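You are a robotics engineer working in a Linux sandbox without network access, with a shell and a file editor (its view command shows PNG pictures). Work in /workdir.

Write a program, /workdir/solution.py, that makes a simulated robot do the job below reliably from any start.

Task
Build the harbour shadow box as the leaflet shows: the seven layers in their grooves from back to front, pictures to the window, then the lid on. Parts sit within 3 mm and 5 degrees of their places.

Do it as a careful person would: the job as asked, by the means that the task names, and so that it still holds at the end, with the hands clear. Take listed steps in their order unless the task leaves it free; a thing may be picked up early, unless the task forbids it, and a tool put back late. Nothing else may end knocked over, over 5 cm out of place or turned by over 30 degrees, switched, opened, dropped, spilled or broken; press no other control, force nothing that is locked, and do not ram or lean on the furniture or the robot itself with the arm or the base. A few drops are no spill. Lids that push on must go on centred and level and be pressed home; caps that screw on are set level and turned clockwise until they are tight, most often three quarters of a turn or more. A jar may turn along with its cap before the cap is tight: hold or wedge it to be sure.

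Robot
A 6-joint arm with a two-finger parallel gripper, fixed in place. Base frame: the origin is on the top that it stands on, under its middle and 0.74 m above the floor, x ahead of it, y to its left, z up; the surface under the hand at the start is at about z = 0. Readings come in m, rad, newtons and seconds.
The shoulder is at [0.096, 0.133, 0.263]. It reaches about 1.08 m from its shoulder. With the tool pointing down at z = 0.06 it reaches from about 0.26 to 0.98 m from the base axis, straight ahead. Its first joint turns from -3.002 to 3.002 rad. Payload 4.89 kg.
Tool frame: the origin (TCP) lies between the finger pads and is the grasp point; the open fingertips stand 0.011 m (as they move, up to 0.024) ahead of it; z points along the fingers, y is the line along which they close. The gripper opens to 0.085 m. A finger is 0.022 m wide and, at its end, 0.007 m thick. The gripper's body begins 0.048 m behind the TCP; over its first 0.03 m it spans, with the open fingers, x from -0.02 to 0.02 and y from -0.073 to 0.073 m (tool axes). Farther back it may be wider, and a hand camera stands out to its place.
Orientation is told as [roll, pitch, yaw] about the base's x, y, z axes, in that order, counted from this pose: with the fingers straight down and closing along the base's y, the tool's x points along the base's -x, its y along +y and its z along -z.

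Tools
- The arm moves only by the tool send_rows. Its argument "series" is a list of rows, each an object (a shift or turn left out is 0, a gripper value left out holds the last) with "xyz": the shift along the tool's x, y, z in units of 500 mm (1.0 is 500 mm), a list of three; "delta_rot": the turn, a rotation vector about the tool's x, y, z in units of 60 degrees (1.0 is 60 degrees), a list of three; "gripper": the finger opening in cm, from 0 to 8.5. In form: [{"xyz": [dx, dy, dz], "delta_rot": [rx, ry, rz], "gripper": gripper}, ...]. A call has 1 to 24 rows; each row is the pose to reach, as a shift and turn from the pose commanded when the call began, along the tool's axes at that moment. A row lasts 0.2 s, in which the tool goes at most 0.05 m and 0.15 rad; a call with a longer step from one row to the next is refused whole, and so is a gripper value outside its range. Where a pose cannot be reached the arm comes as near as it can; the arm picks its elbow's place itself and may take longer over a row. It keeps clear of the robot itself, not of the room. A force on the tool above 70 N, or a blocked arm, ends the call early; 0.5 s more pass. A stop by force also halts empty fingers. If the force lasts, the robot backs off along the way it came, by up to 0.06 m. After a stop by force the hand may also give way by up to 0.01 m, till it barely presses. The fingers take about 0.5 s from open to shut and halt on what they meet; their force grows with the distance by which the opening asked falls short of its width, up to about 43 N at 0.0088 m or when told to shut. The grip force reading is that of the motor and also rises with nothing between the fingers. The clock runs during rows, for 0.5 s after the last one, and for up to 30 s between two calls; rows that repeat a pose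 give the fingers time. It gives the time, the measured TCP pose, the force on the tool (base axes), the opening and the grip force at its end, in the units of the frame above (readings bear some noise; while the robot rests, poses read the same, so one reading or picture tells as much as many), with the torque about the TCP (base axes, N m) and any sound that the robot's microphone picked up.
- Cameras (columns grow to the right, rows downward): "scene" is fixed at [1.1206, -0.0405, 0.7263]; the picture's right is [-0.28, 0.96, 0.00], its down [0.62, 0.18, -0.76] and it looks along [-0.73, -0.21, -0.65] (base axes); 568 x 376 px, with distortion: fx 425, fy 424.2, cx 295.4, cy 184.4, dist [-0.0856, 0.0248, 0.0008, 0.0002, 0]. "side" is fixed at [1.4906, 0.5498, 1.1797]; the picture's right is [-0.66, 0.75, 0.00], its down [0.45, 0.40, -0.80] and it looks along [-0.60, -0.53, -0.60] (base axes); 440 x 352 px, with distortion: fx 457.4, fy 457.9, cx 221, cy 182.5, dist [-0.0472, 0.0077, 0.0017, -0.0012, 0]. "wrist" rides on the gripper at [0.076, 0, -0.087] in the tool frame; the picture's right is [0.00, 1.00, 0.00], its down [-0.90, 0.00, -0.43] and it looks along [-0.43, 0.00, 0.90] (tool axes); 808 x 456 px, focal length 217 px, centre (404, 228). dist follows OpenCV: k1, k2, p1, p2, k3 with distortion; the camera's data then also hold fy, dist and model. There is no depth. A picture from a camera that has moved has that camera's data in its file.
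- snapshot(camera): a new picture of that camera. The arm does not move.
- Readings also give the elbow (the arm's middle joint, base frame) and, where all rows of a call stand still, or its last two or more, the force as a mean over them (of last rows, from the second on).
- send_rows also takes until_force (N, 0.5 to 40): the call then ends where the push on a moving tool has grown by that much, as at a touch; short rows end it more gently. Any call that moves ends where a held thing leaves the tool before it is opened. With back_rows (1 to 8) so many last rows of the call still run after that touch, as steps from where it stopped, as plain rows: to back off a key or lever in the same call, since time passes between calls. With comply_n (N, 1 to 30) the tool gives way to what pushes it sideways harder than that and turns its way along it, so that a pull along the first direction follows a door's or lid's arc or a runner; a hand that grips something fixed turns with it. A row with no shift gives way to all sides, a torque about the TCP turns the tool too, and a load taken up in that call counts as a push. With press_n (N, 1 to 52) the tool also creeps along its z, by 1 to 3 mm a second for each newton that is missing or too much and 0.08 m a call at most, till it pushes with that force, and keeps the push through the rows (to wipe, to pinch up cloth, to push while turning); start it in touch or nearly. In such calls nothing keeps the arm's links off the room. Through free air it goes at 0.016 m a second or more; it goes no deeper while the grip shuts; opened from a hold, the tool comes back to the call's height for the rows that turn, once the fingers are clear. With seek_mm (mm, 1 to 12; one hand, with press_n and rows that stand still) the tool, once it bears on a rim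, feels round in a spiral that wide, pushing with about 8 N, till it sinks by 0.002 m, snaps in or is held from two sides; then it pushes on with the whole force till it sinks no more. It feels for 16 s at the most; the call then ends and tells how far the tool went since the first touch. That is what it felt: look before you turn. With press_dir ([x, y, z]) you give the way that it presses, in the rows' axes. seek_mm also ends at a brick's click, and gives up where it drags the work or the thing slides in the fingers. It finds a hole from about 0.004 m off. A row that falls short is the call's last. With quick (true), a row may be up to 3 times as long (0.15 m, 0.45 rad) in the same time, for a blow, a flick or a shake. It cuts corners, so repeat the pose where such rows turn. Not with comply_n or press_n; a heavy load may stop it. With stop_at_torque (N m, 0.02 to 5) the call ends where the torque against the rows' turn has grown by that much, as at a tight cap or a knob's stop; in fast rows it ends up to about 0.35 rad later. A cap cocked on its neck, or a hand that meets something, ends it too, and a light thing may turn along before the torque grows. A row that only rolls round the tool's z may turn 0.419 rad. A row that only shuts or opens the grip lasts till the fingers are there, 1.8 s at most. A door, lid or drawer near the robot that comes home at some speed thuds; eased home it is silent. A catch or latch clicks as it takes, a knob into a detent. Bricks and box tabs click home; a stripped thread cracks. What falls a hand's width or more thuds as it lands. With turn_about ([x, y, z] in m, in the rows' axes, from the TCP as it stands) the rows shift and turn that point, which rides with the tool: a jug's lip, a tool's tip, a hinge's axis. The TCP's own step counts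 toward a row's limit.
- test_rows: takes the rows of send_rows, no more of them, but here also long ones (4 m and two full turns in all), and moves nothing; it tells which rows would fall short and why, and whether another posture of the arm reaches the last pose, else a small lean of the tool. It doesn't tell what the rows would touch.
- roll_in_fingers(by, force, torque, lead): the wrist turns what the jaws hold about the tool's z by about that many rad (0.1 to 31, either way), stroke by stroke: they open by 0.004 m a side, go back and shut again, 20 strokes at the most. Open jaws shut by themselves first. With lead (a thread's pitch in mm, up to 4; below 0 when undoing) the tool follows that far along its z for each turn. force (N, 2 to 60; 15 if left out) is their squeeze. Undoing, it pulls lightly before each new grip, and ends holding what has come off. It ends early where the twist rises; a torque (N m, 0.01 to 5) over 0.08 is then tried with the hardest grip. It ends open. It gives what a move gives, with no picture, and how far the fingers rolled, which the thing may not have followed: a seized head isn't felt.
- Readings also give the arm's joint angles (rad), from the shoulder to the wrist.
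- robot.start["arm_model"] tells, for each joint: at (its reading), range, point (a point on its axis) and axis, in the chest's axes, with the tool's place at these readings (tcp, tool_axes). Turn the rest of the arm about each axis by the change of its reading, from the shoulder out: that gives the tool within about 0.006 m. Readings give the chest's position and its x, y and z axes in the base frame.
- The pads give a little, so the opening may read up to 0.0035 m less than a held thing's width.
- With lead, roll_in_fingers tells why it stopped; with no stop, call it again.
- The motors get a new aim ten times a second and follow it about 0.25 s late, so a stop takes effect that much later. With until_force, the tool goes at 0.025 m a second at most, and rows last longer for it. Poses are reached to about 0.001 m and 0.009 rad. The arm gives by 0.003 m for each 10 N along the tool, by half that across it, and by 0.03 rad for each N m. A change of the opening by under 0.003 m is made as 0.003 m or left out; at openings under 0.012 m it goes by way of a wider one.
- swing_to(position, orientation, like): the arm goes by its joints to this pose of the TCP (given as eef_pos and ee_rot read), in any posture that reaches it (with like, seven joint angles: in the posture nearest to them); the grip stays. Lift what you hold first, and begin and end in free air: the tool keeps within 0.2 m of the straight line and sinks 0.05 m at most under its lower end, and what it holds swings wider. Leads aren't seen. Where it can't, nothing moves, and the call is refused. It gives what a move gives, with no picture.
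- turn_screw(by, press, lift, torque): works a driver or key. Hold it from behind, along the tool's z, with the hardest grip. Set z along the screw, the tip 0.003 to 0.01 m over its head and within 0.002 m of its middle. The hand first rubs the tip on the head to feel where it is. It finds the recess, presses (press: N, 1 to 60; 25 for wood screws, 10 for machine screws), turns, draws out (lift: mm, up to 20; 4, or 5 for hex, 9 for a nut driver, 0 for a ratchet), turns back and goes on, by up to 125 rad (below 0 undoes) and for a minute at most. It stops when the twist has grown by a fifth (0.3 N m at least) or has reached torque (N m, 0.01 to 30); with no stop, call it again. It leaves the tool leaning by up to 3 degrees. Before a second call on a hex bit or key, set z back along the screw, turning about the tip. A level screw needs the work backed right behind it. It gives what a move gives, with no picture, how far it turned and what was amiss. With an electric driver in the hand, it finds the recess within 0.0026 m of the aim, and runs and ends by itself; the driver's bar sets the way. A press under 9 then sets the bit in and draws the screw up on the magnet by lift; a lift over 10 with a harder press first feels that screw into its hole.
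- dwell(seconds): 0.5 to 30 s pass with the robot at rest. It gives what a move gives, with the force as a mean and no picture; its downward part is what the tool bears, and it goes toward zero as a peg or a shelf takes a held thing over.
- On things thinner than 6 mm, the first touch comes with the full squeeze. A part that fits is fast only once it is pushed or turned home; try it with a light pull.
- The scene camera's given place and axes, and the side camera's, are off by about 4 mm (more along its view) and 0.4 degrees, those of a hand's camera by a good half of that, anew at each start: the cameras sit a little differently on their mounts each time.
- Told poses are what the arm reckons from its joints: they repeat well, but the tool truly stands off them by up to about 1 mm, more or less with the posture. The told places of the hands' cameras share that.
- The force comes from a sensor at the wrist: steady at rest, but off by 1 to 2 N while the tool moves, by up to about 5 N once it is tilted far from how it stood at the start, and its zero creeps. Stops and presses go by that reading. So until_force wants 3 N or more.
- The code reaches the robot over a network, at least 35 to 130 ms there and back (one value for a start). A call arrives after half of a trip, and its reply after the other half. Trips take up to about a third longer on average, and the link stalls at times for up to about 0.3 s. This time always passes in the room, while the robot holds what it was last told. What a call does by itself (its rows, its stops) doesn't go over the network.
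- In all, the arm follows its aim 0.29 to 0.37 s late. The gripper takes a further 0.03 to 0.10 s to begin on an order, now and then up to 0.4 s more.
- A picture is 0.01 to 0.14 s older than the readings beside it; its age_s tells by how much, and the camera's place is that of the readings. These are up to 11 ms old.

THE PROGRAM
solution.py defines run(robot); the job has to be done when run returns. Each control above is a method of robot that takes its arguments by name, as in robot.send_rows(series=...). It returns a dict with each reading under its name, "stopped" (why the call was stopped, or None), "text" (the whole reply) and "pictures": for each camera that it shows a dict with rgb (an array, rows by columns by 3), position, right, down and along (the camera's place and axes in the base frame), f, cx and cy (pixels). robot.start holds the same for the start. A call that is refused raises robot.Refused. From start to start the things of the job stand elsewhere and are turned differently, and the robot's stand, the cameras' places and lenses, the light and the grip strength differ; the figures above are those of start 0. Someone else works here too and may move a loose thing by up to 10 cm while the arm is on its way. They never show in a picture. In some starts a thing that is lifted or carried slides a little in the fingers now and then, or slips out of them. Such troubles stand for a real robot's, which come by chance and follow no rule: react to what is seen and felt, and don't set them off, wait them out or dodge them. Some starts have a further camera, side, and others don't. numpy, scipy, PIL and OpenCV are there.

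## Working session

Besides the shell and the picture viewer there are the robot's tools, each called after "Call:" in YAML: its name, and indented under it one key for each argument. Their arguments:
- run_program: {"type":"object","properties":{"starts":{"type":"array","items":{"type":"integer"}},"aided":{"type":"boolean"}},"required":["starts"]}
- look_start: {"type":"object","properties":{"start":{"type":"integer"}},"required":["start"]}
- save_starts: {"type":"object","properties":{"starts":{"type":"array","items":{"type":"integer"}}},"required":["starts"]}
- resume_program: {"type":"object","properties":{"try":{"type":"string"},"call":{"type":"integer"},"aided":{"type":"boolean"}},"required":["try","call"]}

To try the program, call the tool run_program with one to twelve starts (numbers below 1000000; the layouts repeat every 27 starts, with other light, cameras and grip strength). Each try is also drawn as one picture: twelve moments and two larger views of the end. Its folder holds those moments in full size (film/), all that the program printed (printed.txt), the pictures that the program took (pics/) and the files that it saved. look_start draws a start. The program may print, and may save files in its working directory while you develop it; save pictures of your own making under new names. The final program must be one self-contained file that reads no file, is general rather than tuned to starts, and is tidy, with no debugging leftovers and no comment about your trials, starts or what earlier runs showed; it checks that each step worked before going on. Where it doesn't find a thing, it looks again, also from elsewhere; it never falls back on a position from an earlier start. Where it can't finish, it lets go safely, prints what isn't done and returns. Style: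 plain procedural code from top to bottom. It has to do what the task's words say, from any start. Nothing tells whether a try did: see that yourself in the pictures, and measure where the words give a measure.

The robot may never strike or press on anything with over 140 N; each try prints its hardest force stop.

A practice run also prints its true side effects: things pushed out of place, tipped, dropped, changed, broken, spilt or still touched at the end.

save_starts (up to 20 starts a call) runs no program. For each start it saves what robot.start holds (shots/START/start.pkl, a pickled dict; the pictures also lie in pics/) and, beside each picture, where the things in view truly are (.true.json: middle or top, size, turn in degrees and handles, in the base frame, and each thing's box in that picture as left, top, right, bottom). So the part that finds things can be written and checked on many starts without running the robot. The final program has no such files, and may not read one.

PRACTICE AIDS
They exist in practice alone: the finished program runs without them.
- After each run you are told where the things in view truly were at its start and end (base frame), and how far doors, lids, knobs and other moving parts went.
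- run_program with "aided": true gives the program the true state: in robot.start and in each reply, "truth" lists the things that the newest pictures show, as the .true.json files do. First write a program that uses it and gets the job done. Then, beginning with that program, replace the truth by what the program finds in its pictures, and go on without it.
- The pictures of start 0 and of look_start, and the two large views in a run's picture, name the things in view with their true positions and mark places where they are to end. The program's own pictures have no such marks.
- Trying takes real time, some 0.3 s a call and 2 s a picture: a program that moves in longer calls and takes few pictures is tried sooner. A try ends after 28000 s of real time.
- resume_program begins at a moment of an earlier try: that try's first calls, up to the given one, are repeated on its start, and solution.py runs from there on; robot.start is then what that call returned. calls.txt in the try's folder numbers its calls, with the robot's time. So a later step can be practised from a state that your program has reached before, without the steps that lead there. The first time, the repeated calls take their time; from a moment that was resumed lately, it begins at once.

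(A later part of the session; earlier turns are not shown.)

```bash
cd /workdir; cat src/30_arm.py src/40_finding.py
```

```text
# ---------------------------------------------------------------- the arm

def tool_pose(job):
    return (np.array(job.reply["eef_pos"], float),
            Rotation.from_euler("xyz", job.reply["ee_rot"]).as_matrix() @ FINGERS_DOWN)


def rows_for(job, poses, grip=None):
    position, axes = job.aim
    rows = [{"xyz": list((place - position) @ axes / 0.5),
             "delta_rot": list(turn_between(axes, turned) @ axes / (np.pi / 3))} for place, turned in poses]
    return rows if grip is None else [dict(row, gripper=100 * grip) for row in rows]


def move(job, *path, grip=None, step=0.04, turn_step=0.13, rests=0, **options):
    """Takes the tool through the poses. Gives None, or what ended it early: "touch", "slip" or "reach"."""
    poses, last = [], job.aim
    for pose in path:
        shift, rotation = pose[0] - last[0], turn_between(last[1], pose[1])
        count = int(max(np.linalg.norm(shift) / step, np.linalg.norm(rotation) / turn_step)) + 1
        poses += [(last[0] + shift * k / count, turn(rotation * k / count) @ last[1]) for k in range(1, count + 1)]
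        last = pose
    poses += [last] * rests
    for first in range(0, len(poses), 24):
        part = poses[first:first + 24]
        job.reply = job.robot.send_rows(series=rows_for(job, part, grip), **options)
        position, axes = tool_pose(job)
        if job.reply["stopped"] or "out of reach" in job.reply["text"]:
            job.aim = position, axes
            return "reach" if not job.reply["stopped"] else "slip" if "left the tool" in job.reply["stopped"] else "touch"
        job.aim = part[-1]
    if path and not options:
        job.aim = (last[0] + 0.3 * (position - last[0]), turn(0.2 * turn_between(last[1], axes)) @ last[1])
    return None


def set_grip(job, opening):
    move(job, grip=opening, rests=3)
    return job.reply["gripper_width"]


def in_reach(job, *poses):
    try:
        return "fall short" not in job.robot.test_rows(series=rows_for(job, poses))["text"]
    except job.robot.Refused:
        return False


def joint_places(job, pose):
    """Where the arm's joints would be with the tool at this pose, from the shoulder to the wrist."""
    model = {key: np.array(value) for key, value in job.robot.start["arm_model"].items()}

    def forward(angles):
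        frame, places = (np.array(job.robot.start["chest position"]), np.array(job.robot.start["chest axes"]).T), []
        for point, rotation in zip(model["point"], turn(model["axis"] * (angles - model["at"])[:, None])):
            places.append(placed(frame, point))
            frame = chained(frame, (point - rotation @ point, rotation))
        return np.array(places), chained(frame, (model["tcp"], model["tool_axes"].T))

    def misses(angles):
        position, axes = forward(angles)[1]
        return np.concatenate([position - pose[0], 0.2 * (axes - pose[1]).ravel(), 0.002 * (angles - model["at"])])

    return forward(least_squares(misses, model["at"], ftol=1e-3, xtol=1e-3).x)[0]


def elbow_is_clear(job, pose):
    """Whether the elbow stays over the robot's own base, and so off whatever stands behind it."""
    return joint_places(job, pose)[3, 0] > ELBOW_LIMIT


def wrist_yaw(axes):
    """The tool's yaw, counted within the range that the wrist can turn through."""
    turned = axes @ FINGERS_DOWN
    return (np.arctan2(turned[1, 0] - turned[0, 1], turned[0, 0] + turned[1, 1]) + 4.0) % (2 * np.pi) - 4.0


def way_to(job, pose, height):
    """Up to the height, across, and down to the pose."""
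    start, end = (at_height(p, max(p[0][2], height)) for p in (job.aim, pose))
    path = [start, end, pose]
    swing = wrist_yaw(end[1]) - wrist_yaw(start[1])
    if abs(swing) > 2.5:
        path.insert(1, ((start[0] + end[0]) / 2, tool_axes(wrist_yaw(start[1]) + swing / 2)))
    return [p for p, before in zip(path, [job.aim] + path)
            if np.linalg.norm(p[0] - before[0]) > 1e-4 or np.linalg.norm(turn_between(before[1], p[1])) > 1e-3]


def snapshot(job, camera="wrist"):
    return make_view(job.robot.snapshot(camera=camera)["pictures"][camera], camera == "wrist", job.mount)


def look_from(job, position, axes):
    move(job, *way_to(job, (position, axes), CLEAR_HEIGHT), rests=1)
    return snapshot(job)


# ---------------------------------------------------------------- finding the things

def find_mat(views):
    """The green mat as a pose and its half sizes, or None."""
    grid = plane_grid((0.3, 0), 0.9, MAT_THICKNESS, 0.005)
    seen = [in_sight(view, grid, [BASE_PLATE]) & (unit(view.pose[0] - grid)[..., 2] > 0.35) for view in views]
    green = sum(is_green(read(cv2.blur(view.rgb, (3, 3)), project(view, grid))) & there for view, there in zip(views, seen))
    mask = cv2.morphologyEx((green > 0.4 * sum(seen)).astype(np.uint8), cv2.MORPH_OPEN, np.ones((3, 3)))
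    count, labels, sizes, _ = cv2.connectedComponentsWithStats(cv2.morphologyEx(mask, cv2.MORPH_CLOSE, np.ones((21, 21))))
    if count < 2 or sizes[1:, cv2.CC_STAT_AREA].max() < 600:
        return None
    spots = grid[(labels == 1 + sizes[1:, cv2.CC_STAT_AREA].argmax()) & (mask > 0)]
    middle, size, angle = cv2.minAreaRect(spots[:, :2].astype(np.float32))
    yaw = (np.radians(angle + 90 * (size[1] > size[0])) + np.pi / 2) % np.pi - np.pi / 2
    return (np.array([*middle, MAT_THICKNESS]), turn(UP * yaw)), np.array([max(size), min(size)]) / 2


def look_over(job, pose, along, across, height):
    """Views from a grid of places over the pose, row by row; near the robot, from farther out and leaning in."""
    views = []
    for spot in placed(pose, [(x, y, 0) for k, x in enumerate(along) for y in across[::(-1) ** k]]):
        tool = at_height((spot, tool_axes(yaw_of(pose[1]))), height)
        for outward in np.arange(0.03, 0.3, 0.03):
            if elbow_is_clear(job, tool):
                views.append(look_from(job, *tool))
                break
            tool = at_height((spot + [outward, 0, 0], tool_axes(yaw_of(pose[1]), 0.35)), height)
    return views


def window_side(views, case):
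    """Positive where the mat shows through the case's front wall, negative where through its back wall."""
    shares = []
    for side in (1, -1):
        wall = np.array([[x, side * OPENING_DEPTH / 2, -z] for x in np.linspace(-0.05, 0.05, 11)
                         for z in np.linspace(0.035, 0.095, 11)])
        green = []
        for view in views:
            eye = placed(inverse(case), view.pose[0])
            at_rim = wall + (eye - wall) * wall[:, 2:] / (wall[:, 2:] - eye[2])
            inside = (np.abs(at_rim[:, :2]) < [OPENING_LENGTH / 2 - 0.008, OPENING_DEPTH / 2 - 0.006]).all(axis=1)
            if inside.any():
                green += list(is_green(colours_at([view], placed(case, wall[inside]))))
        shares.append(np.mean(green) if green else 0.0)
    return shares[0] - shares[1]


def find_case(job):
    """Finds the mat and the case on it, and uses the case's rim to calibrate the hand camera."""
    fixed = [camera for camera in ("scene", "side") if camera in job.robot.start["pictures"]]
    views = []
    for attempt in range(3):
        mat = find_mat([snapshot(job, camera) for camera in fixed[attempt:attempt + 1]] or views or [snapshot(job)])
        if mat is None:
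            views += look_over(job, (np.zeros(3), np.eye(3)), (0.45, 0.7), (-0.35, 0, 0.35), 0.42)
            mat = find_mat(views)
        if mat is None:
            continue
        fresh = look_over(job, mat[0], (-0.08, 0.14 + 0.05 * attempt), (-0.08, 0.1), LOOK_HEIGHT + 0.02 * attempt)
        views += fresh
        guesses = sweep_plane(fresh, mat[0][0], 0.36, MAT_THICKNESS + CASE_HEIGHT, RIM_LINES, 3, [BASE_PLATE])
        case, share = max((fit_pose(fresh, guess, rim_model, [0.01, 0.01, 0.01, 1e-5, 1e-5, 0.05], (4, 2.5, 1.5))
                           for guess in guesses), key=lambda fit: fit[1])
        note("case first", case[0], yaw_of(case[1]), share)
        if share < 0.6:
            continue
        yaw = (yaw_of(case[1]) + np.pi / 2) % np.pi - np.pi / 2
        for swing, lean, back, height in ((-np.pi / 2, 0, 0.06, 0.24), (0, 0, 0.04, 0.26),
                                          (np.pi / 2, 0, 0.06, 0.24), (0, 0.45, 0.06, 0.23)):
            spot = case[0] + turn(UP * (yaw + swing)) @ [back, 0, 0]
            fresh.append(look_from(job, *at_height((spot, tool_axes(yaw + swing, lean)), height)))
        mount, case, share = calibrate(fresh, case)
        note("calibrated", mount * 1000, case[0], yaw_of(case[1]), share)
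        if share < 0.8:
            continue
        job.mount, job.mat = mount, find_mat(fresh) or mat
        views = survey(job)
        job.mat = find_mat(views) or job.mat
        side = window_side(fresh + views, case)
        note("window", side, "mat", job.mat[0][0], job.mat[1])
        if abs(side) > 0.15:
            job.case = case if side > 0 else (case[0], case[1] @ turn(UP * np.pi))
            job.wood = np.median(colours_at(fresh, placed(case, spread(RIM_LINES[:4] + RIM_LINES[4:], 20) / 2)), axis=0)
            return views
    raise GiveUp("the case was not found")


def case_has_shifted(job, view):
    """Checks the case's place in the view, and finds it anew if it isn't there."""
    case, share = fit_pose([view], job.case, rim_model, [0.002, 0.002, 1e-5, 1e-5, 1e-5, 0.01], (4, 2, 1.5))
    note("case check", (case[0] - job.case[0]) * 1000, share)
    if share > 0.7 and np.linalg.norm(case[0] - job.case[0]) < 0.002:
        return False
    job.searches += 1
    if job.searches > 6:
        raise GiveUp("the case does not stay in its place")
    axes = job.case[1] @ turn(UP * np.pi * (job.case[1][0, 0] < 0))
    views = look_over(job, (job.case[0], axes), (0.03, 0.1), (-0.06, 0.06), 0.31)
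    guesses = [guess for lift in (0, 0.008) for guess in sweep_plane(views, job.case[0], 0.22, job.case[0][2] + lift, RIM_LINES, 2)]
    case, share = max((fit_pose(views, guess, rim_model, [0.005, 0.005, 0.005, 0.03, 0.03, 0.03], (4, 2.5, 1.5))
                       for guess in guesses), key=lambda fit: fit[1])
    note("case anew", case[0], turn_between(job.case[1], case[1]), share)
    if share < 0.7:
        raise GiveUp("the case was lost from sight")
    job.case = case[0], case[1] @ turn(UP * np.pi * (case[1][:, 0] @ job.case[1][:, 0] < 0))
    return True


def survey(job, shift=0.0):
    """Views of the whole mat from above."""
    pose, half = job.mat
    along = np.array([0.2 - half[0], 0.06, half[0] - 0.07]) + shift
    return look_over(job, pose, along, np.array([-half[1] - 0.02, 0, half[1] + 0.06]) + shift, LOOK_HEIGHT)


def obstacles(job):
    return [BASE_PLATE, case_box(job.case)]


def colour_gap(colour, paint, by_brightness=0.45):
    """How unlike two colours are, going mostly by their hue."""
    ratio = np.log(np.maximum(colour, 0.02) / paint)
    return np.hypot(np.linalg.norm(ratio - ratio.mean()), by_brightness * ratio.mean())


def face_colours(job, views, layer):
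    """The colours of the top bar's front and back, as a share of the case's wood; None for an unseen side."""
    colours = []
    for side in (1, -1):
        points = placed(layer, [[x, side * LAYER_THICKNESS / 2, LAYER_HEIGHT / 2 - z]
                                for x in np.linspace(-0.06, 0.06, 25) for z in (0.005, 0.007)])
        facing = [view for view in views if side * unit(view.pose[0] - points[25]) @ layer[1][:, 1] > 0.22]
        samples = colours_at(facing, points, obstacles(job)) if facing else []
        colours.append(np.median(samples, axis=0) / job.wood if len(samples) > 15 else None)
    return colours


def paint_gap(front, back, name):
    return (0.5 if front is None else colour_gap(front, PAINTS[name])) + \
           (0.15 if back is None else 0.5 * colour_gap(back, BARE_BACK))


def find_standing_layers(job, views, names):
    """Poses of those of the named layers that the views show upright on the mat."""
    mat, half = job.mat
    top = job.case[0][2] - CASE_HEIGHT + LAYER_HEIGHT
    fits = []
    for guess in sweep_plane(views, mat[0], half[0] + 0.08, top, rectangle(LAYER_WIDTH, 0)[:1], 28, obstacles(job)):
        if (np.abs(placed(inverse(mat), guess[0])[:2]) < half).all():
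            fits.append(fit_pose(views, raised(guess, -LAYER_HEIGHT / 2), standing_model,
                                 [0.01, 0.004, 0.0005, 0.03, 0.002, 0.03], (6, 3, 1.5), obstacles(job)))
    layers, costs = [], []
    for pose, share in sorted(fits, key=lambda fit: -fit[1]):
        if share > 0.55 and all(np.linalg.norm(pose[0] - other[0][0]) > 0.025 for other in layers):
            front, back = face_colours(job, views, pose)
            note("standing", pose[0], yaw_of(pose[1]), share, front, back)
            layers.append((pose, (pose[0], pose[1] @ turn(UP * np.pi))))
            costs.append([[paint_gap(*sides, name) + 0.5 * (1 - share) for sides in ((front, back), (back, front))]
                          for name in names])
    if not layers:
        return {}
    costs = np.array(costs)
    pairs = zip(*linear_sum_assignment(np.minimum(costs.min(axis=2), 0.6)))
    note(np.round(costs.min(axis=2), 2))
    return {names[n]: layers[k][costs[k, n].argmin()] for k, n in pairs if costs[k, n].min() < 0.6}


def knob_shows(views, lid, boxes):
    points = placed(lid, [[x, y, KNOB_HEIGHT] for x in (-0.006, 0, 0.006) for y in (-0.006, 0, 0.006)])
    colours = colours_at(views, points, boxes)
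    return len(colours) > 0 and is_blue(colours).mean() > 0.7


def find_lid(job, views):
    """The lid's pose, found by its blue knob and its outline, or None."""
    boxes = obstacles(job)
    knobs = []
    for height in np.arange(0.03, 0.19, 0.01):
        grid = plane_grid(job.mat[0][0], job.mat[1][0] + 0.14, height, 0.005)
        seen = [in_sight(view, grid, boxes) for view in views]
        blue = sum(is_blue(read(view.rgb, project(view, grid))) & there for view, there in zip(views, seen))
        share = (blue / (sum(seen) + 0.7)) ** 2
        score = cv2.blur(share, (4, 4)) - 2 * cv2.blur(share, (15, 15))
        peaks = (score > 0.15) & (score == cv2.dilate(score, np.ones((9, 9))))
        knobs += zip(score[peaks], grid[peaks])
    tried, fits = [], []
    for _, knob in sorted(knobs, key=lambda knob: -knob[0]):
        if len(tried) == 5 or any(np.linalg.norm(knob - other) < 0.025 for other in tried):
            continue
        tried.append(knob)
        for drop in (0.01, 0.017, 0.024):
            poses = [(knob - UP * drop, turn(UP * yaw)) for yaw in np.arange(0, np.pi, 0.04)]
            guess = poses[outline_score(views, np.array([placed(pose, LID_LINES) for pose in poses]), boxes).argmax()]
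            lid, share = fit_pose(views, guess, lid_model, [0.005, 0.005, 0.006, 0.1, 0.1, 0.05], (7, 4, 2.5, 1.5), boxes)
            note("lid", knob, lid[0], yaw_of(lid[1]), share)
            if share > 0.5 and knob_shows(views, lid, boxes):
                fits.append((lid, share))
    return max(fits, key=lambda fit: fit[1])[0] if fits else None


def find_parts(job, views):
    job.layers = find_standing_layers(job, views, job.todo[:-1])
    job.lid = find_lid(job, views)
```

```bash
cd /workdir; cat src/45_fallen_finding.py src/50_layers.py src/55_fallen.py
```

```text
def layers_on_edge(edge):
    """Poses of the layers that would have this level line as one of their edges, above the table."""
    poses = []
    for quarter, depth in ((0, LAYER_HEIGHT), (np.pi / 2, LAYER_WIDTH)):
        for axes in edge[1] @ turn(np.outer(np.arange(0, 2 * np.pi, 0.08), [1, 0, 0])):
            poses += [(placed((edge[0], axes), [slide, 0, depth / 2]), axes @ turn([0, quarter, 0]))
                      for slide in (-0.016, -0.008, 0, 0.008, 0.016) if edge[0][2] + depth * axes[2, 2] > -0.01]
    return poses


def find_fallen_layer(job, name, views, middle, half_size):
    """The pose of a layer that lies or leans anyhow within this square, or None."""
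    boxes = obstacles(job)
    guesses = []
    for height in np.arange(0.002, 0.17, 0.0115):
        for edge in sweep_plane(views, middle, half_size, height, rectangle(LAYER_WIDTH, 0)[:1], 3, boxes):
            poses = layers_on_edge(edge)
            scores = outline_score(views, np.array([placed(pose, LAYER_LINES) for pose in poses]), boxes)
            guesses.append((scores.max(), poses[scores.argmax()]))
    fits = [fit_pose(views, pose, layer_model, [0.006] * 3 + [0.08] * 3, (6, 4, 2.5, 1.5), boxes)
            for _, pose in sorted(guesses, key=lambda guess: -guess[0])[:10]]
    return sorted(fits, key=lambda fit: -fit[1])


# ---------------------------------------------------------------- the layers

def grip_on_layer(job):
    """The tool's pose in the axes of a layer that it holds, with the camera on the robot's side of the case."""
    axes = FINGERS_DOWN if job.case[1][0, 0] > 0 else turn(UP * np.pi) @ FINGERS_DOWN
    return UP * (LAYER_HEIGHT / 2 + FINGERTIPS - GRIP_DEPTH), axes


def holds_layer(job):
    return 0.001 < job.reply["gripper_width"] < 0.0031


def look_at_layer(job, name, layer):
    """The layer's pose from two close views; None where it isn't there."""
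    top = placed(layer, UP * LAYER_HEIGHT / 2)
    axes = tool_axes(wrist_yaw(layer[1] @ grip_on_layer(job)[1]))
    views = [look_from(job, top + axes @ [-0.055, side, -0.107], axes)
             for side in sorted((-0.06, 0.06), key=lambda side: side * (top - job.aim[0]) @ axes[:, 1])]
    layer, share = fit_pose(views, layer, standing_model, [0.004, 0.004, 0.001, 0.03, 0.003, 0.02], (7, 3, 1.5), obstacles(job))
    front, back = face_colours(job, views, layer)
    note("close", name, layer[0], turn_between(np.eye(3), layer[1]), share, front, back, paint_gap(front, back, name))
    return layer if share > 0.55 and paint_gap(front, back, name) < 0.55 else None


def locate_layer(job, name):
    """Looks where the layer was last seen, then all over the mat."""
    for attempt in range(3):
        layer = look_at_layer(job, name, job.layers[name]) if name in job.layers else None
        if layer is not None:
            job.layers[name] = layer
            return layer
        job.layers = find_standing_layers(job, survey(job, 0.025 * attempt), job.todo[:-1])
    raise GiveUp(f"the {name} layer was not found")


def take_layer(job, layer):
    """Grips the layer by its top bar and lifts it over the height of the case's rim."""
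    grasp = chained(layer, grip_on_layer(job))
    grasp = grasp[0], tool_axes(wrist_yaw(grasp[1]))
    if move(job, *way_to(job, raised(grasp, GRIP_DEPTH + 0.012), CLEAR_HEIGHT), grip=0.025):
        return False
    if move(job, grasp, until_force=5):
        return False
    set_grip(job, 0)
    if not holds_layer(job):
        set_grip(job, 0.025)
        return False
    job.taken_from = grasp
    return not move(job, raised(grasp, 0.02), step=0.01) and holds_layer(job)


def over_case(job, held, y, bottom, swing=0.0):
    """The tool's pose that has a held layer at this place in the case, its bottom edge this far above the rim."""
    return chained(chained(job.case, (np.array([0, y, bottom + LAYER_HEIGHT / 2]), turn(UP * swing))), held)


def slide_in_fingers(job, view, held):
    """How far the layer lies from where the hand is thought to hold it, checked against two more backgrounds."""
    slides = [measure_held(view, chained(tool_pose(job), inverse(held)))]
    if slides[0] is not None and abs(slides[0][0]) < 0.0015 and abs(slides[0][2]) < 0.003:
        return np.zeros(3)
    position, axes = job.aim
    for swing in (0.55, -1.0):
        if move(job, (position, turn(UP * swing) @ axes), rests=1):
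            break
        slides.append(measure_held(snapshot(job), chained(tool_pose(job), inverse(held))))
    note("slides", *slides)
    return np.median([np.zeros(3) if slide is None else slide for slide in slides], axis=0)


def lower_into_groove(job, held, groove):
    """Dips the layer into the opening askew, where it has room, squares it up and lowers it into its groove."""
    y = (groove - 3) * GROOVE_PITCH
    entry = np.clip(y, -0.02, 0.02)
    release = over_case(job, held, y, SEATED_TOP - LAYER_HEIGHT + GRIP_DEPTH + (0.010 if groove in (0, 6) else 0.004))
    trouble = (move(job, over_case(job, held, entry, 0.018, ENTRY_SWING))
               or move(job, over_case(job, held, entry, -0.0035, ENTRY_SWING), until_force=3.5)
               or move(job, over_case(job, held, y, -0.0035), step=0.003, turn_step=0.05)
               or move(job, release, until_force=8))
    note("lowered", trouble, job.reply["eef_pos"], job.reply["ft_force"], job.reply["torque"])
    return job.aim[0][2] < release[0][2] + 0.015


def insert_layer(job, groove):
    """Carries the held layer to its groove and lets it go there, unless it slips from the fingers before."""
    held = grip_on_layer(job)
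    entry = np.clip((groove - 3) * GROOVE_PITCH, -0.02, 0.02)
    for attempt, aside in enumerate(((0, 0), (0, 0), (0.0015, 0.001), (-0.0015, -0.001), (0, 0))):
        if attempt and holds_layer(job):
            grip_anew(job, held)
        hover = over_case(job, held, entry, 0.018, ENTRY_SWING)
        if not holds_layer(job) or move(job, *way_to(job, hover, hover[0][2]), step=0.035, rests=1) == "slip":
            return
        view = snapshot(job)
        slide = slide_in_fingers(job, view, held)
        if not holds_layer(job):
            return
        if case_has_shifted(job, view) or abs(slide[2]) > 0.003 and not attempt:
            continue
        held = held[0] - slide * [1, 0, 0], held[1]
        if lower_into_groove(job, (held[0] + [*aside, 0], held[1]), groove):
            set_grip(job, 0.012)
            return
    raise GiveUp("a layer would not go into its groove")


def is_seated(job, name, groove):
    """Whether the layer's painted top edge shows at the height of a seated one all along its groove."""
    y = (groove - 3) * GROOVE_PITCH
    axes = job.case[1] @ grip_on_layer(job)[1]
    view = look_from(job, placed(job.case, [0, y - 0.04, 0.075]) - 0.05 * axes[:, 0], axes)
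    if case_has_shifted(job, view):
        return is_seated(job, name, groove)
    shares = []
    for aside in np.arange(-0.0015, 0.0016, 0.0005):
        edge = placed(job.case, [[x, y + aside, SEATED_TOP] for x in np.linspace(-0.066, 0.066, 30)])
        edge = edge[in_sight(view, edge)]
        own, behind = (read(view.rgb, project(view, edge - back * job.case[1][:, 1])) / job.wood for back in (0, 0.0025))
        painted = [colour_gap(colour, PAINTS[name], 0) < 0.3 for colour in own]
        shares.append(np.mean(painted & (np.linalg.norm(own - behind, axis=1) > 0.2)))
    note("seated", name, np.round(shares, 2))
    return max(shares) > 0.7


def install_layer(job, name, groove):
    for _ in range(5):
        if take_layer(job, locate_layer(job, name)):
            insert_layer(job, groove)
        if job.reply["gripper_width"] < 0.005:
            set_grip(job, 0.012)
        near_case = np.linalg.norm((job.aim[0] - job.case[0])[:2]) < 0.08
        if near_case and is_seated(job, name, groove):
            return
    raise GiveUp(f"the {name} layer could not be put in")


# ---------------------------------------------------------------- layers that have fallen

def surroundings(job, name):
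    """Boxes for all that the hand has to keep off while it takes up the named layer."""
    mat, half = job.mat
    boxes = [(-UP, np.eye(3), np.array([3, 3, 1])), (mat[0] * [1, 1, 0], mat[1], np.array([*half + 0.005, MAT_THICKNESS])),
             BASE_PLATE, case_box(job.case), *job.fixtures]
    boxes += [layer_box(layer, 0.008)
              for other, layer in job.layers.items() if other != name and other in job.todo]
    if job.lid:
        boxes += [(*raised(job.lid, -LID_TOP / 2), np.array([CASE_LENGTH, CASE_DEPTH, LID_TOP]) / 2),
                  (*job.lid, np.array([0.012, 0.012, KNOB_HEIGHT]))]
    return boxes


def gaps_to(points, boxes):
    return np.min([gap_to(points, box) for box in boxes], axis=0)


def hand_room(tools, boxes):
    """The least gaps that the fingers and the rest of the hand have to the boxes, over these poses of the tool."""
    gaps = gaps_to(np.array([placed(tool, np.vstack([FINGER_POINTS, HAND_BALLS[:, :3]])) for tool in tools]), boxes)
    return gaps[:, :len(FINGER_POINTS)].min(), (gaps[:, len(FINGER_POINTS):] - HAND_BALLS[:, 3]).min()


def tool_at(tips, closing, pointing):
    return tips - FINGERTIPS * pointing, np.stack([np.cross(closing, pointing), closing, pointing], axis=1)


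def bar_grips(name, layer):
    """Grips on a frame's bar by its two cut edges, one finger dipping into the opening."""
    upper = np.array([0, np.sign(layer[1][2, 1]), 0])
    for (x, z), lean, dip, flip in product(BARS.get(name, SIDE_BARS + TOP_BAR), np.radians(np.arange(-56, 57, 8)),
                                           (0.007, 0.002), (1, -1)):
        if dip > 0.005 or abs(lean) < 0.15:
            closing = flip * np.eye(3)[0 if abs(x) > 0.05 else 2]
            pointing = turn(closing * lean) @ -upper
            lowest = np.sign(lean) * np.cross(closing, pointing) * np.sign(np.cross(closing, pointing) @ -upper * lean)
            slope = abs(np.tan(lean)) + 1e-6
            wetted = min(dip / slope, 0.022 / cos(lean) - dip * slope) + dip * slope
            corner = np.array([x, 0, z]) + upper * (LAYER_THICKNESS / 2 - dip) \
                + unit(lowest - upper * (lowest @ upper)) * (wetted / 2 - dip * slope)
            held = tool_at(corner - 0.011 * lowest, closing, pointing)
            grasp = chained(layer, held)
            yield SimpleNamespace(by_bar=True, held=held, path=[grasp], finger_room=0.001 if dip > 0.005 else -0.001,
                                  cost=1.0 + 0.4 * abs(lean) + 0.3 * (dip < 0.005), place=(x, z))


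def face_grips(layer):
    """Grips on the faces at the top edge or a side edge. Where the hand has no room along the layer, it comes at
    a tilt, and on the path its lower finger raises the layer about a hinge edge until it lies along the fingers."""
    upper = np.array([0, np.sign(layer[1][2, 1]), 0])
    middles = LAYER_LINES.mean(axis=1)
    lowest = placed(layer, middles)[:, 2].argmin()
    pad = np.array([(x, 0, FINGERTIPS - back) for x in (-0.011, 0, 0.011) for back in np.arange(0, 0.03, 0.001)])
    for edge, slant, overlap, flip in product((1, 2, 3), np.radians(np.arange(-60, 61, 15)), (0.013, 0.008), (1, -1)):
        hinge = lowest if abs(layer[1][2, 1]) < 0.9 else (edge + 2) % 4
        pointing = turn(upper * slant) @ -LAYER_OUTWARD[edge]
        if pointing[2] > 0.01:
            continue
        for spot in spread(LAYER_LINES[edge], 9, 0.14):
            held = tool_at(spot + pointing * overlap, flip * upper, pointing)
            covered = placed(held, pad)
            spans = (covered[gap_to(covered, layer_box(ORIGIN)) < 0] - spot) @ LAYER_OUTWARD[hinge]
            for tilt in np.radians(np.arange(0, 51 if hinge != edge else 1, 10)):
                axis = np.cross(upper, LAYER_OUTWARD[hinge]) * tilt
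                low, high = np.tan(tilt) * np.array([spans.min(), spans.max()])
                if high - low > AJAR - 0.007:
                    break
                steps = ((0, low - 0.003), (0.1, 0.9 * low), (0.5, low / 2), (1, 0)) if tilt else ((0, 0.001 - AJAR / 2),)
                path = [chained(layer, (middles[hinge] + turn(axis * share) @ (spot - middles[hinge])
                                        + turn(axis) @ (held[0] - spot + upper * (aside + AJAR / 2 - 0.001)), turn(axis) @ held[1]))
                        for share, aside in steps]
                yield SimpleNamespace(by_bar=False, held=held, path=path, finger_room=0.001, place=edge,
                                      cost=1.5 * (edge != 2) + 0.3 * (tilt > 0) + 1.2 * tilt + 0.6 * abs(slant)
                                      + 0.3 * (overlap < 0.01) + 4 * np.linalg.norm(spot - middles[edge]) + 0.1 * (held[1][0, 0] > 0))


def outward_case(job):
    """The case's pose, turned if need be so that its length points away from the robot."""
    return job.case[0], job.case[1] @ turn(UP * np.pi * (job.case[1][0, 0] < 0))


def flat_on_rim(job, held):
    """The tool's pose that lays a layer held by a bar on the case's rim, its top edge jutting out."""
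    upper = -np.sign(held[1][1, 2])
    axes = turn(UP * -0.58) @ np.array([[-upper, 0, 0], [0, 0, 1], [0, upper, 0]])
    return chained(chained(outward_case(job), (np.array([0.025, 0.034, LAYER_THICKNESS / 2]), axes)), held)


def upright_on_rim(job, held):
    """The tool's pose that stands a layer held by its faces across the case's rim."""
    backward = held[1][0, 2] > 0 if abs(held[1][0, 2]) > 0.6 else held[1][1, 1] < 0
    return chained(chained(outward_case(job), (UP * LAYER_HEIGHT / 2, turn(UP * (0.95 + np.pi * backward)))), held)


def backed(tool, distance):
    return tool[0] - distance * tool[1][:, 2], tool[1]


def way_round(start, end, pivot=np.zeros(3)):
    """Up, across by way of fingers down, and down again; on high the tool turns about the pivot, given in its axes."""
    first, last = (tool_axes(wrist_yaw(pose[1])) for pose in (start, end))
    turns = [start[1], turn(turn_between(start[1], first) / 2) @ start[1], first,
             tool_axes((wrist_yaw(first) + wrist_yaw(last)) / 2), last, turn(turn_between(last, end[1]) / 2) @ last, end[1]]
    places = np.linspace(placed(start, pivot), placed(end, pivot), len(turns)) * [1, 1, 0] + UP * TURNING_HEIGHT
    return [(place - axes @ pivot, axes) for place, axes in zip(places, turns)] + [end]


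def arm_is_clear(job, tool, boxes, held=None):
    """Whether elbow and wrist keep off the surroundings, and a held layer keeps off the arm."""
    joints = joint_places(job, tool)
    links = spread(np.array([joints[[1, 3]], joints[[3, 4]]]), 8).reshape(-1, 3)
    return (joints[3, 0] > ELBOW_LIMIT and gaps_to(np.vstack([joints[4:6], links[8:]]), boxes).min() > 0.06
            and (held is None or gap_to(links, layer_box(chained(tool, inverse(held)))).min() > 0.085))


def plan_grip(job, name, layer, failed):
    """The easiest grip that the arm can reach with the hand clear of everything."""
    boxes = surroundings(job, name)
    grips = []
    for grip in (*bar_grips(name, layer), *face_grips(layer)):
        grasp = grip.path[0]
        if grasp[1][2, 2] > 0.1 or not -3.6 < wrist_yaw(grasp[1]) < 1.85:
            continue
        grip.start = backed(grasp, 0.035)
        fingers, hand = hand_room([backed(grasp, back) for back in (0.02, 0.01, 0)] + [grip.start], boxes)
        if fingers > grip.finger_room and hand > 0.002:
            grip.rest = flat_on_rim(job, grip.held) if grip.by_bar else upright_on_rim(job, grip.held)
            descent = [raised(grip.start, height) for height in np.arange(0.015, 0.12, 0.015)]
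            hand = min(hand, hand_room([grasp], [layer_box(layer)])[1], *hand_room(descent, boxes + [layer_box(layer)]),
                       hand_room([grip.path[-1], grip.rest], boxes)[1])
            grip.cost += 60 * max(0.012 - hand, 0) + 60 * max(0.004 - fingers, 0) + 0.6 * failed.count(grip.place)
            grip.room = fingers, hand
            grips += [grip] * int(hand > 0.002)
    for k, grip in enumerate(sorted(grips, key=lambda grip: grip.cost)[:200]):
        reach = way_round(job.aim, grip.start) + [grip.path[0]]
        carry = [grip.path[-1]] + way_round(grip.path[-1], grip.rest, inverse(grip.held)[0])
        if (all(arm_is_clear(job, tool, boxes) for tool in reach[:3:-1])
                and all(arm_is_clear(job, tool, boxes, grip.held) for tool in carry) and in_reach(job, *reach, *carry)):
            note("RECOVER grip", len(grips), k, "bar" if grip.by_bar else len(grip.path), np.array(grip.place), grip.cost, np.array(grip.room) * 1000, placed(grip.held, UP * FINGERTIPS), grip.held[1][:, 2], grip.path[0][1][:, 2], wrist_yaw(grip.path[0][1]))
            return grip
    raise GiveUp(f"the {name} layer lies where the hand cannot get at it")


def way_clear(job, name, tool, held):
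    """The short shift after which a held layer can be lifted straight up with the least brushing against things."""
    boxes = surroundings(job, name)
    outline = placed(chained(tool, inverse(held)), spread(LAYER_LINES, 30, 0).reshape(-1, 3))
    shifts = np.concatenate([plane_grid((0, 0), 0.048, lift, 0.008).reshape(-1, 3) for lift in (0.006, 0.02)])

    def brushing(shift):
        steps = [shift * share for share in np.linspace(0.2, 1, 5)] + [shift + UP * lift for lift in np.arange(0.01, 0.13, 0.01)]
        gaps = gaps_to(outline + np.array(steps)[:, None], boxes).min(axis=1)
        hand = hand_room([(tool[0] + step, tool[1]) for step in steps[::2]], boxes)[1]
        return np.maximum(0.006 - gaps, 0).sum() + 10 * max(0.004 - hand, 0) + 0.1 * np.linalg.norm(shift)

    return min(shifts, key=brushing)


def take_up(job, name, grip):
    """Takes a fallen layer with this grip and brings it over the case's rim."""
    if move(job, *way_round(job.aim, grip.start), grip=AJAR, step=0.03, turn_step=0.1):
        return False
    trouble = move(job, backed(grip.path[0], -0.002 * (grip.finger_room < 0)), until_force=3.5)
    short = (grip.path[0][0] - job.aim[0]) @ job.aim[1][:, 2]
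    note("RECOVER at grasp", trouble, short * 1000, job.reply["ft_force"])
    if short > 0.006 or move(job, *grip.path[1:], until_force=4):
        return False
    if grip.by_bar:
        grip.held = backed(grip.held, short)
    width = set_grip(job, 0)
    note("RECOVER shut", width, job.reply["ft_force"], job.reply["torque"])
    if not (0.007 < width < 0.017 if grip.by_bar else holds_layer(job)):
        return False
    clear = job.aim[0] + way_clear(job, name, job.aim, grip.held), job.aim[1]
    note("RECOVER clear", (clear[0] - job.aim[0]) * 1000)
    if move(job, clear, raised(clear, 0.02), until_force=6):
        return False
    carry = way_round(job.aim, raised(grip.rest, 0.03), inverse(grip.held)[0])
    return not move(job, *carry, step=0.03, turn_step=0.1) and job.reply["gripper_width"] > 0.001


def back_off(job):
    """Opens the fingers a little, draws them back and brings the hand upright above everything."""
    set_grip(job, AJAR)
    out = backed(job.aim, 0.03)
    move(job, out, step=0.015)
    move(job, *way_round(out, (at_height(out, TURNING_HEIGHT)[0], tool_axes(wrist_yaw(out[1]))))[:3], step=0.03)


def lay_on_rim(job, grip):
    rest = flat_on_rim(job, grip.held)
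    trouble = move(job, raised(rest, -0.004), until_force=3.5)
    note("RECOVER laid", trouble, (job.aim[0] - rest[0]) * 1000, job.reply["ft_force"], job.reply["torque"])
    back_off(job)
    return chained(rest, inverse(grip.held))


def grip_anew(job, held):
    """Stands the layer on the case's rim, which levels it, and slides the loosened fingers to the middle of its top edge.

    Gives the tool's new pose in the layer's axes.
    """
    rest = upright_on_rim(job, held)
    layer = chained(rest, inverse(held))
    closing = np.array([0, np.sign(held[1][1, 1]), 0])
    goal = tool_at(UP * (LAYER_HEIGHT / 2 - GRIP_DEPTH), closing, -UP)
    if (move(job, *way_to(job, raised(rest, 0.03), rest[0][2] + 0.03), step=0.02)
            or move(job, raised(rest, -0.004), until_force=5) == "slip"):
        return goal
    note("RECOVER stood", (job.aim[0] - rest[0]) * 1000, job.reply["ft_force"], job.reply["torque"])
    set_grip(job, 0.006)
    x, _, z = placed(held, UP * FINGERTIPS)
    corner = tool_at(np.array([np.sign(x) * (LAYER_WIDTH / 2 - 0.015), 0, LAYER_HEIGHT / 2 - 0.015]), closing, unit(-UP - [np.sign(x), 0, 0]))
    path = [held, corner, goal] if LAYER_WIDTH / 2 - abs(x) < LAYER_HEIGHT / 2 - z else [goal]
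    move(job, *(chained(layer, tool) for tool in path), step=0.01, turn_step=0.08)
    set_grip(job, 0)
    return goal
```

```bash
cd /workdir; cat src/60_lid.py src/90_run.py dev/devnote.py dev/x5.py dev/cases.py dev/rep.py dev/off.py dev/ed.py
```

```text
# ---------------------------------------------------------------- the lid

def holds_lid(job):
    return 0.015 < job.reply["gripper_width"] < 0.03


def look_at_lid(job, lid):
    """The lid's pose from two close views; None where it isn't there."""
    outward = np.arctan2(lid[0][1], lid[0][0])
    yaw = (yaw_of(lid[1]) - outward + np.pi / 2) % np.pi - np.pi / 2 + outward
    axes = tool_axes(yaw, LID_LEANS[0])
    spots = [lid[0] + turn(UP * yaw) @ [0.07, side, 0] for side in (-0.03, 0.03)]
    views = [look_from(job, *at_height((spot, axes), max(CLEAR_HEIGHT, lid[0][2] + 0.08))) for spot in spots]
    boxes = obstacles(job) if lid[0][2] < job.case[0][2] - 0.02 else []
    lid, share = fit_pose(views, lid, lid_model, [0.004, 0.004, 0.003, 0.02, 0.02, 0.03], (6, 3, 1.5), boxes)
    note("lid close", lid[0], turn_between(np.eye(3), lid[1]), share)
    return lid if share > 0.45 and knob_shows(views, lid, boxes) else None


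def locate_lid(job):
    for attempt in range(3):
        lid = job.lid and look_at_lid(job, job.lid)
        if lid is not None:
            return lid
        job.lid = find_lid(job, survey(job, 0.025 * attempt))
    raise GiveUp("the lid was not found")


def way_out(job, lid, tool):
    """The shortest level shift that takes the lid from under the robot's base plate and keeps it off the case."""
    outline = placed(lid, spread(LID_LINES, 12, 0).reshape(-1, 3))
    shifts = plane_grid((0, 0), 0.2, 0.0, 0.01).reshape(-1, 3)
    for shift in shifts[np.argsort(np.linalg.norm(shifts, axis=1))]:
        swept = outline + np.linspace(0, 1, 12)[:, None, None] * shift
        if gap_to(swept[-1] * [1, 1, 0] + UP * BASE_PLATE[0][2], BASE_PLATE).min() > 0.009 and (
                np.linalg.norm(shift) < 0.005 or
                gap_to(swept, case_box(job.case)).min() > 0.02
                and elbow_is_clear(job, at_height((tool[0] + shift, tool[1]), CLEAR_HEIGHT + 0.02))
                and in_reach(job, (tool[0] + shift, tool[1]))):
            note("way out", shift)
            return shift
    raise GiveUp("the lid cannot be got from under the robot's base")


def take_lid(job, lid):
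    """Grips the lid by its knob and lifts it. Gives the tool's pose in the lid's axes, or None."""
    yaw = (yaw_of(lid[1]) + np.pi / 2) % np.pi - np.pi / 2
    for lean in LID_LEANS:
        axes = tool_axes(yaw, lean)
        grasp = placed(lid, UP * (0.004 + 0.011 * np.sin(lean))) - FINGERTIPS * axes[:, 2], axes
        if in_reach(job, *(raised(grasp, height) for height in (0.15, 0.1, 0.05, 0, -0.005))):
            break
    else:
        raise GiveUp("the lid is out of reach")
    if move(job, *way_to(job, raised(grasp, 0.035), CLEAR_HEIGHT), grip=0.045, step=0.03):
        return None
    move(job, grasp, until_force=6)
    set_grip(job, 0)
    if not holds_lid(job):
        set_grip(job, 0.045)
        return None
    job.taken_from = grasp
    held = chained(inverse(lid), tool_pose(job))
    lifted = raised(grasp, 0.03)
    return None if move(job, lifted, (lifted[0] + way_out(job, lid, lifted), axes), step=0.012) else held


def set_lid_on_case(job, held):
    """Lowers the held lid into the opening, presses it home and lets go."""
    lid = chained(job.aim, inverse(held))
    flip = turn(UP * np.pi * (lid[1][:, 0] @ job.case[1][:, 0] < 0))
    seat = chained(job.case, (UP * (LID_TOP - LID_PLUG), flip))
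    hover = raised(chained(seat, held), 0.03)
    if move(job, *way_to(job, hover, hover[0][2]), step=0.03, rests=1) or not holds_lid(job):
        return
    view = snapshot(job)
    lid, share = fit_pose([view], chained(tool_pose(job), inverse(held)), lid_model,
                          [0.003, 0.001, 0.003, 0.002, 0.004, 0.02], (8, 4, 1.5))
    seen = chained(inverse(lid), tool_pose(job))
    note("lid in hand", (seen[0] - held[0]) * 1000, turn_between(held[1], seen[1]), share)
    if share > 0.4:
        held = seen
    home = chained(seat, held)
    if move(job, raised(home, 0.012), step=0.02):
        return
    move(job, raised(home, -0.008), until_force=10)
    note("lid down", (tool_pose(job)[0] - home[0]) * 1000, job.reply["ft_force"], job.reply["torque"])
    job.lid = seat
    set_grip(job, 0.045)


def install_lid(job):
    for _ in range(5):
        held = take_lid(job, locate_lid(job))
        if held:
            set_lid_on_case(job, held)
        if job.reply["gripper_width"] < 0.04:
            set_grip(job, 0.045)
        lid = look_at_lid(job, job.lid)
        if lid is not None:
            corners = placed(inverse(job.case), placed(lid, LID_LINES[:, 0]))
            misses = np.abs(corners) - [CASE_LENGTH / 2, CASE_DEPTH / 2, LID_TOP - LID_PLUG]
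            note("lid misses", misses.T * 1000)
            if np.abs(misses).max() < 0.0028:
                return
    raise GiveUp("the lid could not be put on")


# ---------------------------------------------------------------- the job

def let_go_safely(job):
    """Sets whatever is in the fingers down where it was taken from."""
    if job.taken_from and (holds_layer(job) or holds_lid(job)):
        move(job, *way_to(job, raised(job.taken_from, 0.03), job.taken_from[0][2] + 0.16), step=0.03)
        move(job, job.taken_from, until_force=4)
        set_grip(job, job.reply["gripper_width"] + 0.02)


def run(robot):
    job = SimpleNamespace(robot=robot, reply=robot.start, mount=np.zeros(6), taken_from=None, searches=0,
                          todo=[*PAINTS, "lid"])
    job.aim = tool_pose(job)
    try:
        set_grip(job, 0.025)
        find_parts(job, find_case(job))
        for groove, name in enumerate(PAINTS):
            install_layer(job, name, groove)
            job.todo.remove(name)
        install_lid(job)
        print("The shadow box is built.")
    except (GiveUp, robot.Refused) as trouble:
        let_go_safely(job)
        print(f"Stopped: {trouble}. Not done: {', '.join(job.todo)}.")
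    move(job, at_height(job.aim, max(job.aim[0][2], LOOK_HEIGHT)))


def note(*items):
    with open("log.txt", "a") as f:
        print(f"[{CLOCK[0]:.0f}|{CLOCK[1]}|{CLOCK[2]}]", *[np.array2string(np.asarray(x), precision=4, suppress_small=True, max_line_width=200) if isinstance(x, (np.ndarray, list)) else round(float(x), 3) if isinstance(x, (float, np.floating)) else x for x in items], file=f)


CLOCK = [0.0, 0, 0]
_run = run


class Spy:
    def __init__(self, robot):
        self._robot = robot
        self.start = robot.start
        self.Refused = robot.Refused

    def __getattr__(self, name):
        def call(**kw):
            r = getattr(self._robot, name)(**kw)
            CLOCK[1] += 1
            if name == "snapshot":
                CLOCK[2] += 1
            CLOCK[0] = r.get("time_s", CLOCK[0])
            if name == "send_rows" and (r["stopped"] or "out of reach" in r["text"]):
                note("STOP", r["eef_pos"], r["ee_rot"], r["ft_force"], r["gripper_width"], r["grip_force"], (r["stopped"] or "reach")[:60])
            if "leant" in r.get("text", "") or r.get("elbow", [0])[0] < -0.08:
                note("Error LEANT", r["eef_pos"], r["elbow"], [l for l in r["text"].splitlines() if "leant" in l])
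            return r
        return call


def run(robot):
    import traceback
    try:
        _run(Spy(robot))
    except Exception:
        note(traceback.format_exc())
        print("EXCEPTION")


def save_state(job, tag="state"):
    import pickle
    keep = {k: v for k, v in vars(job).items() if k not in ("robot", "reply")}
    pickle.dump((CLOCK[1], keep), open(f"{tag}_{CLOCK[1]}.pkl", "wb"))


def true_of(job, name, camera="scene"):
    for cam in (camera, "wrist"):
        for t in job.robot.snapshot(camera=cam).get("truth", []):
            if name in t["name"]:
                return t


def self_drop(job, rng, groove):
    held = grip_on_layer(job)
    hover = over_case(job, held, 0, 0.018, ENTRY_SWING)
    start = job.aim
    top = at_height(start, hover[0][2])
    rows = [raised(start, (top[0][2] - start[0][2]) * k / 4) for k in range(1, 5)]
    n = int(np.linalg.norm(hover[0] - top[0]) / 0.035) + 1
    rows += [(top[0] + (hover[0] - top[0]) * k / n, turn(turn_between(top[1], hover[1]) * k / n) @ top[1]) for k in range(1, n + 1)]
    at = int(rng.choice([0, 1, 1, 2, 2, 3, 3, 4, 5, 6, 8]))
    series = rows_for(job, rows[:min(at + 3, len(rows))])
    for k, row in enumerate(series):
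        row["gripper"] = 0 if k < min(at, len(series) - 1) else 0.7
    job.reply = job.robot.send_rows(series=series)
    job.aim = tool_pose(job)
    note("SELF DROP row", at)


def TP(t):
    R = turn(UP * np.radians(t["yaw"])) @ turn([np.radians(t["tilt"]), 0, 0])
    return np.array(t["centre"], float), np.stack([-R[:, 0], R[:, 2], R[:, 1]], 1)


def truth_all(job):
    T = {}
    for cam in ("scene", "wrist"):
        for t in job.robot.snapshot(camera=cam)["truth"]:
            T[t["name"].replace(" layer", "").replace("shadow box ", "")] = t
    return T


def tell(job, name, tag, held=None):
    t = truth_all(job).get(name)
    note("TRUE", tag, t and (t["centre"], t["yaw"], t["tilt"], t["foot_top_z"]))
    if t and held is not None:
        want = chained(tool_pose(job), inverse(held))
        note("   off", (np.array(t["centre"]) - want[0]) @ want[1] * 1000)
    return t


def _run(robot):
    job = SimpleNamespace(robot=robot, reply=robot.start, mount=np.zeros(6), taken_from=None, searches=0, todo=[*PAINTS, "lid"])
    job.aim = tool_pose(job)
    move(job, (np.array([0.55, -0.25, 0.42]), FINGERS_DOWN))
    T = truth_all(job)
    job.case = np.array(T["case"]["centre"]) + [0, 0.0005, 0.0685], np.eye(3)
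    M = job.case[0] - [0, .04, 0]; M[2] = 0.066
    job.mat = ((np.array([M[0], M[1], 0.009]), np.eye(3)), np.array([.325, .155]))
    job.layers = {n: (M + [x, y, 0], np.eye(3)) for n, x, y in (('sun', -.225, -.131), ('surf', -.225, -.069), ('boat', -.225, -.006), ('cliff', .225, -.126), ('kelp', .225, -.046), ('cloud', .225, .034), ('whale', .225, .114))}
    job.fixtures = [(*at_height(p, 0.017), np.array([.083, .008, .008])) for p in job.layers.values()]
    job.layers.update({n: TP(T[n]) for n in PAINTS if n in T})
    job.lid = (np.array([M[0] - .225, M[1] + .095, 0.021]), np.eye(3))
    a = turn([np.radians(30), 0, 0]); foot = np.array([M[0], M[1] - 0.172, 0.005])
    job.fixtures.append((foot + a @ [0, -0.1, 0.15], a, np.array([.26, .1, .15])))
    for groove, name in enumerate(("sun", "cloud")):
        layer = job.layers[name]
        for attempt in range(3):
            grip = plan_grip(job, name, layer, [])
            ok = take_up(job, name, grip)
            tell(job, name, f"taken {ok}", grip.held)
            if not ok:
                return
            if grip.by_bar:
                layer = lay_on_rim(job, grip)
                note("laid at", layer[0])
                layer = TP(tell(job, name, "laid"))
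                continue
            held = grip_anew(job, grip.held)
            tell(job, name, "anew", held)
            break
        hover = over_case(job, held, -0.02, 0.018, ENTRY_SWING)
        move(job, *way_to(job, hover, hover[0][2]), rests=1)
        t = tell(job, name, "hover", held)
        want = chained(tool_pose(job), inverse(held))
        held = held[0] - ((np.array(t["centre"]) - want[0]) @ want[1]) * [1, 0, 0], held[1]
        lower_into_groove(job, held, groove)
        set_grip(job, 0.012)
        move(job, at_height(job.aim, 0.3))
        job.todo.remove(name)
exec(open('/workdir/dev/off.py').read())
def nums(l): return [np.array(x.split(),float) for x in re.findall(r'\[([-\d\.e\s]+)\]',l)]
def JOB(run):
    job=SimpleNamespace(mount=MOUNT(run),todo=[*PAINTS,'lid'])
    for l in open(run+'/log.txt'):
        if 'calibrated' in l: job.case=(nums(l)[1],turn(UP*float(l.split()[-2])))
        if 'window' in l and not hasattr(job,'k'): job.k=int(l.split(']')[0].split('|')[2]); job.mat=((nums(l)[0],np.eye(3)),nums(l)[1])
    if job.case[1][0,0]<0: job.case=(job.case[0],job.case[1]@turn(UP*np.pi))
    job.first=[SNAP(run,k) for k in range(job.k-8,job.k+1)]
    job.wood=np.median(colours_at(job.first,placed(job.case,spread(RIM_LINES[:4]+RIM_LINES[4:],20)/2)),axis=0)
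    return job
CASES=[]
for s in range(10):
    run=f'/workdir/runs/015_start{s}'
    for l in open(run+'/log.txt'):
        if 'TRUE' in l:
            t=eval(l[l.index('{'):]); CASES.append((run,t['name'].split()[0],np.array(t['centre']),t['yaw'],t['tilt'],slice(-9,None)))
for s,n,c,y,t in ((123,'sun',(0.26,-0.448,0.033),-152,10),(124,'whale',(0.655,-0.07,0.014),180,192),(125,'kelp',(0.704,-0.405,0.026),180,0),(127,'cliff',(0.705,-0.402,0.026),180,180),(131,'kelp',(0.705,-0.304,0.026),180,0)):
    CASES.append((f'/workdir/runs/014_start{s}',n,np.array(c),y,t,slice(-27,-18)))
import sys,re,glob
for d in sorted(glob.glob(f'/workdir/runs/{sys.argv[1]}_*')):
    print('==',d.split('/')[-1],open(d+'/printed.txt').read().strip()[-90:]); n=0; last=''
    for l in open(d+'/log.txt'):
        if ' close ' in l and 'lid' not in l: last=l.split()[2]
        if 'lid close' in l: last='lid'
        bad='left the tool' in l or 'slides' in l or 'anew' in l or 'Error' in l or 'lowered touch' in l or ('STOP' in l and 'reach' in l) or l.startswith('  File') or 'RECOVER' in l
        m=re.search(r'seated \w+ \[(.*)\]',l)
        if m and max(map(float,m[1].split()))<0.9: bad=True
        m=re.search(r'lid down \[(.*?)\]',l)
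        if m and abs(float(m[1].split()[2]))>2: bad=True
        if bad:
            n+=1
            if n<int(sys.argv[2]) : print('  ',last,re.sub(r'stopped in row (\d+): the held thing left the tool.*',r'SLIP row \1',l.strip())[:170])
import sys,glob,pickle,time,numpy as np,cv2
sys.path.insert(0,'/workdir/dev')
from vis import tile
src=''.join(open(f).read() for f in sorted(glob.glob('/workdir/src/*.py')))
exec(compile(src,'src','exec'),globals())
np.set_printoptions(precision=2,suppress=True,linewidth=160)
def P(run,n): return pickle.load(open(f'{run}/{n}.pkl','rb'))
def V(run,n,mount=np.zeros(6)): return make_view(P(run,n),True,mount)
def TR(run,ns):
    T={}
    for n in ns:
        for t in P(run,n)['truth']: T[t['name'].replace(' layer','').replace('shadow box ','')]=t
    return T
RUNS=['/workdir/runs/005_start2']+sorted(glob.glob('/workdir/runs/008_*'))
QUIET=[False]
def note(*items):
    if not QUIET[0]: print('   ',*[np.round(x,3) if isinstance(x,(np.ndarray,float,np.floating)) else x for x in items])
import json
from PIL import Image
def PIC(path):
    d=json.load(open(path[:-4]+'.json')); d['rgb']=np.array(Image.open(path).convert('RGB')); return d
def PICS(run,cam='wrist'): return sorted(glob.glob(f'{run}/pics/*_{cam}.png'))[1:]
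import re
def MOUNT(run):
    for l in open(run+'/log.txt'):
        if 'calibrated' in l: r=np.array([float(x) for x in re.findall(r'\[([^\]]*)\]',l)[1].split()])/1000
    return r
def SNAP(run,k,m=None):
    ps=[p for p in sorted(glob.glob(run+'/pics/*.png')) if not p.split('/')[-1].startswith('000')]
    p=ps[k-1]; return make_view(PIC(p),'wrist' in p,MOUNT(run) if m is None else m)
def TOOL(v):
    cam=np.array([[0,-.9,-.43],[1,0,0],[0,-.43,.9]]); cam/=np.linalg.norm(cam,axis=0)
    R=v.told[1]@cam.T; return v.told[0]-R@CAMERA_IN_TOOL,R
def sub(f,a,b):
    s=open('/workdir/src/'+f).read(); assert a in s,(f,a); open('/workdir/src/'+f,'w').write(s.replace(a,b))
def between(f,a,b,new):
    s=open('/workdir/src/'+f).read(); i=s.index(a); j=s.index(b,i) if b else len(s); open('/workdir/src/'+f,'w').write(s[:i]+new+s[j:])
```

Call:
resume_program:
  try: "015_start0"
  call: 66
  aided: true

```text
start 0: the program ran to its end; ended at 119 s after 11 calls; force stops 0; side effects: shadow sun is still touched; picture: runs/020_start0/film.png
truly, at the start (base frame, m): sun layer middle [0.254, -0.426, 0.066], turned -180.0 degrees; cloud layer middle [0.704, -0.261, 0.066], turned -180.0 degrees; cliff layer middle [0.704, -0.421, 0.066], turned -180.0 degrees; boat layer middle [0.254, -0.301, 0.066], turned -180.0 degrees; whale layer middle [0.704, -0.181, 0.066], turned -180.0 degrees; surf layer middle [0.254, -0.364, 0.066], turned -180.0 degrees; kelp layer middle [0.704, -0.341, 0.066], turned -180.0 degrees; shadow box lid middle [0.254, -0.2, 0.027], turned -180.0 degrees; shadow box case middle [0.479, -0.255, 0.078], turned -180.0 degrees
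truly, at the end (base frame, m): sun layer middle [0.253, -0.407, 0.077], turned -180.0 degrees; cloud layer middle [0.704, -0.301, 0.063], turned -180.0 degrees; cliff layer middle [0.705, -0.421, 0.066], turned -180.0 degrees; boat layer middle [0.254, -0.301, 0.066], turned -180.0 degrees; whale layer middle [0.704, -0.182, 0.066], turned -180.0 degrees; surf layer middle [0.255, -0.365, 0.066], turned -180.0 degrees; kelp layer middle [0.705, -0.342, 0.066], turned -180.0 degrees; shadow box lid middle [0.254, -0.201, 0.027], turned -180.0 degrees; shadow box project board middle [0.479, -0.296, 0.013], turned -180.0 degrees; shadow box case middle [0.479, -0.256, 0.078], turned -180.0 degrees; shadow box leaflet middle [0.527, -0.571, 0.133], turned 179.0 degrees
```

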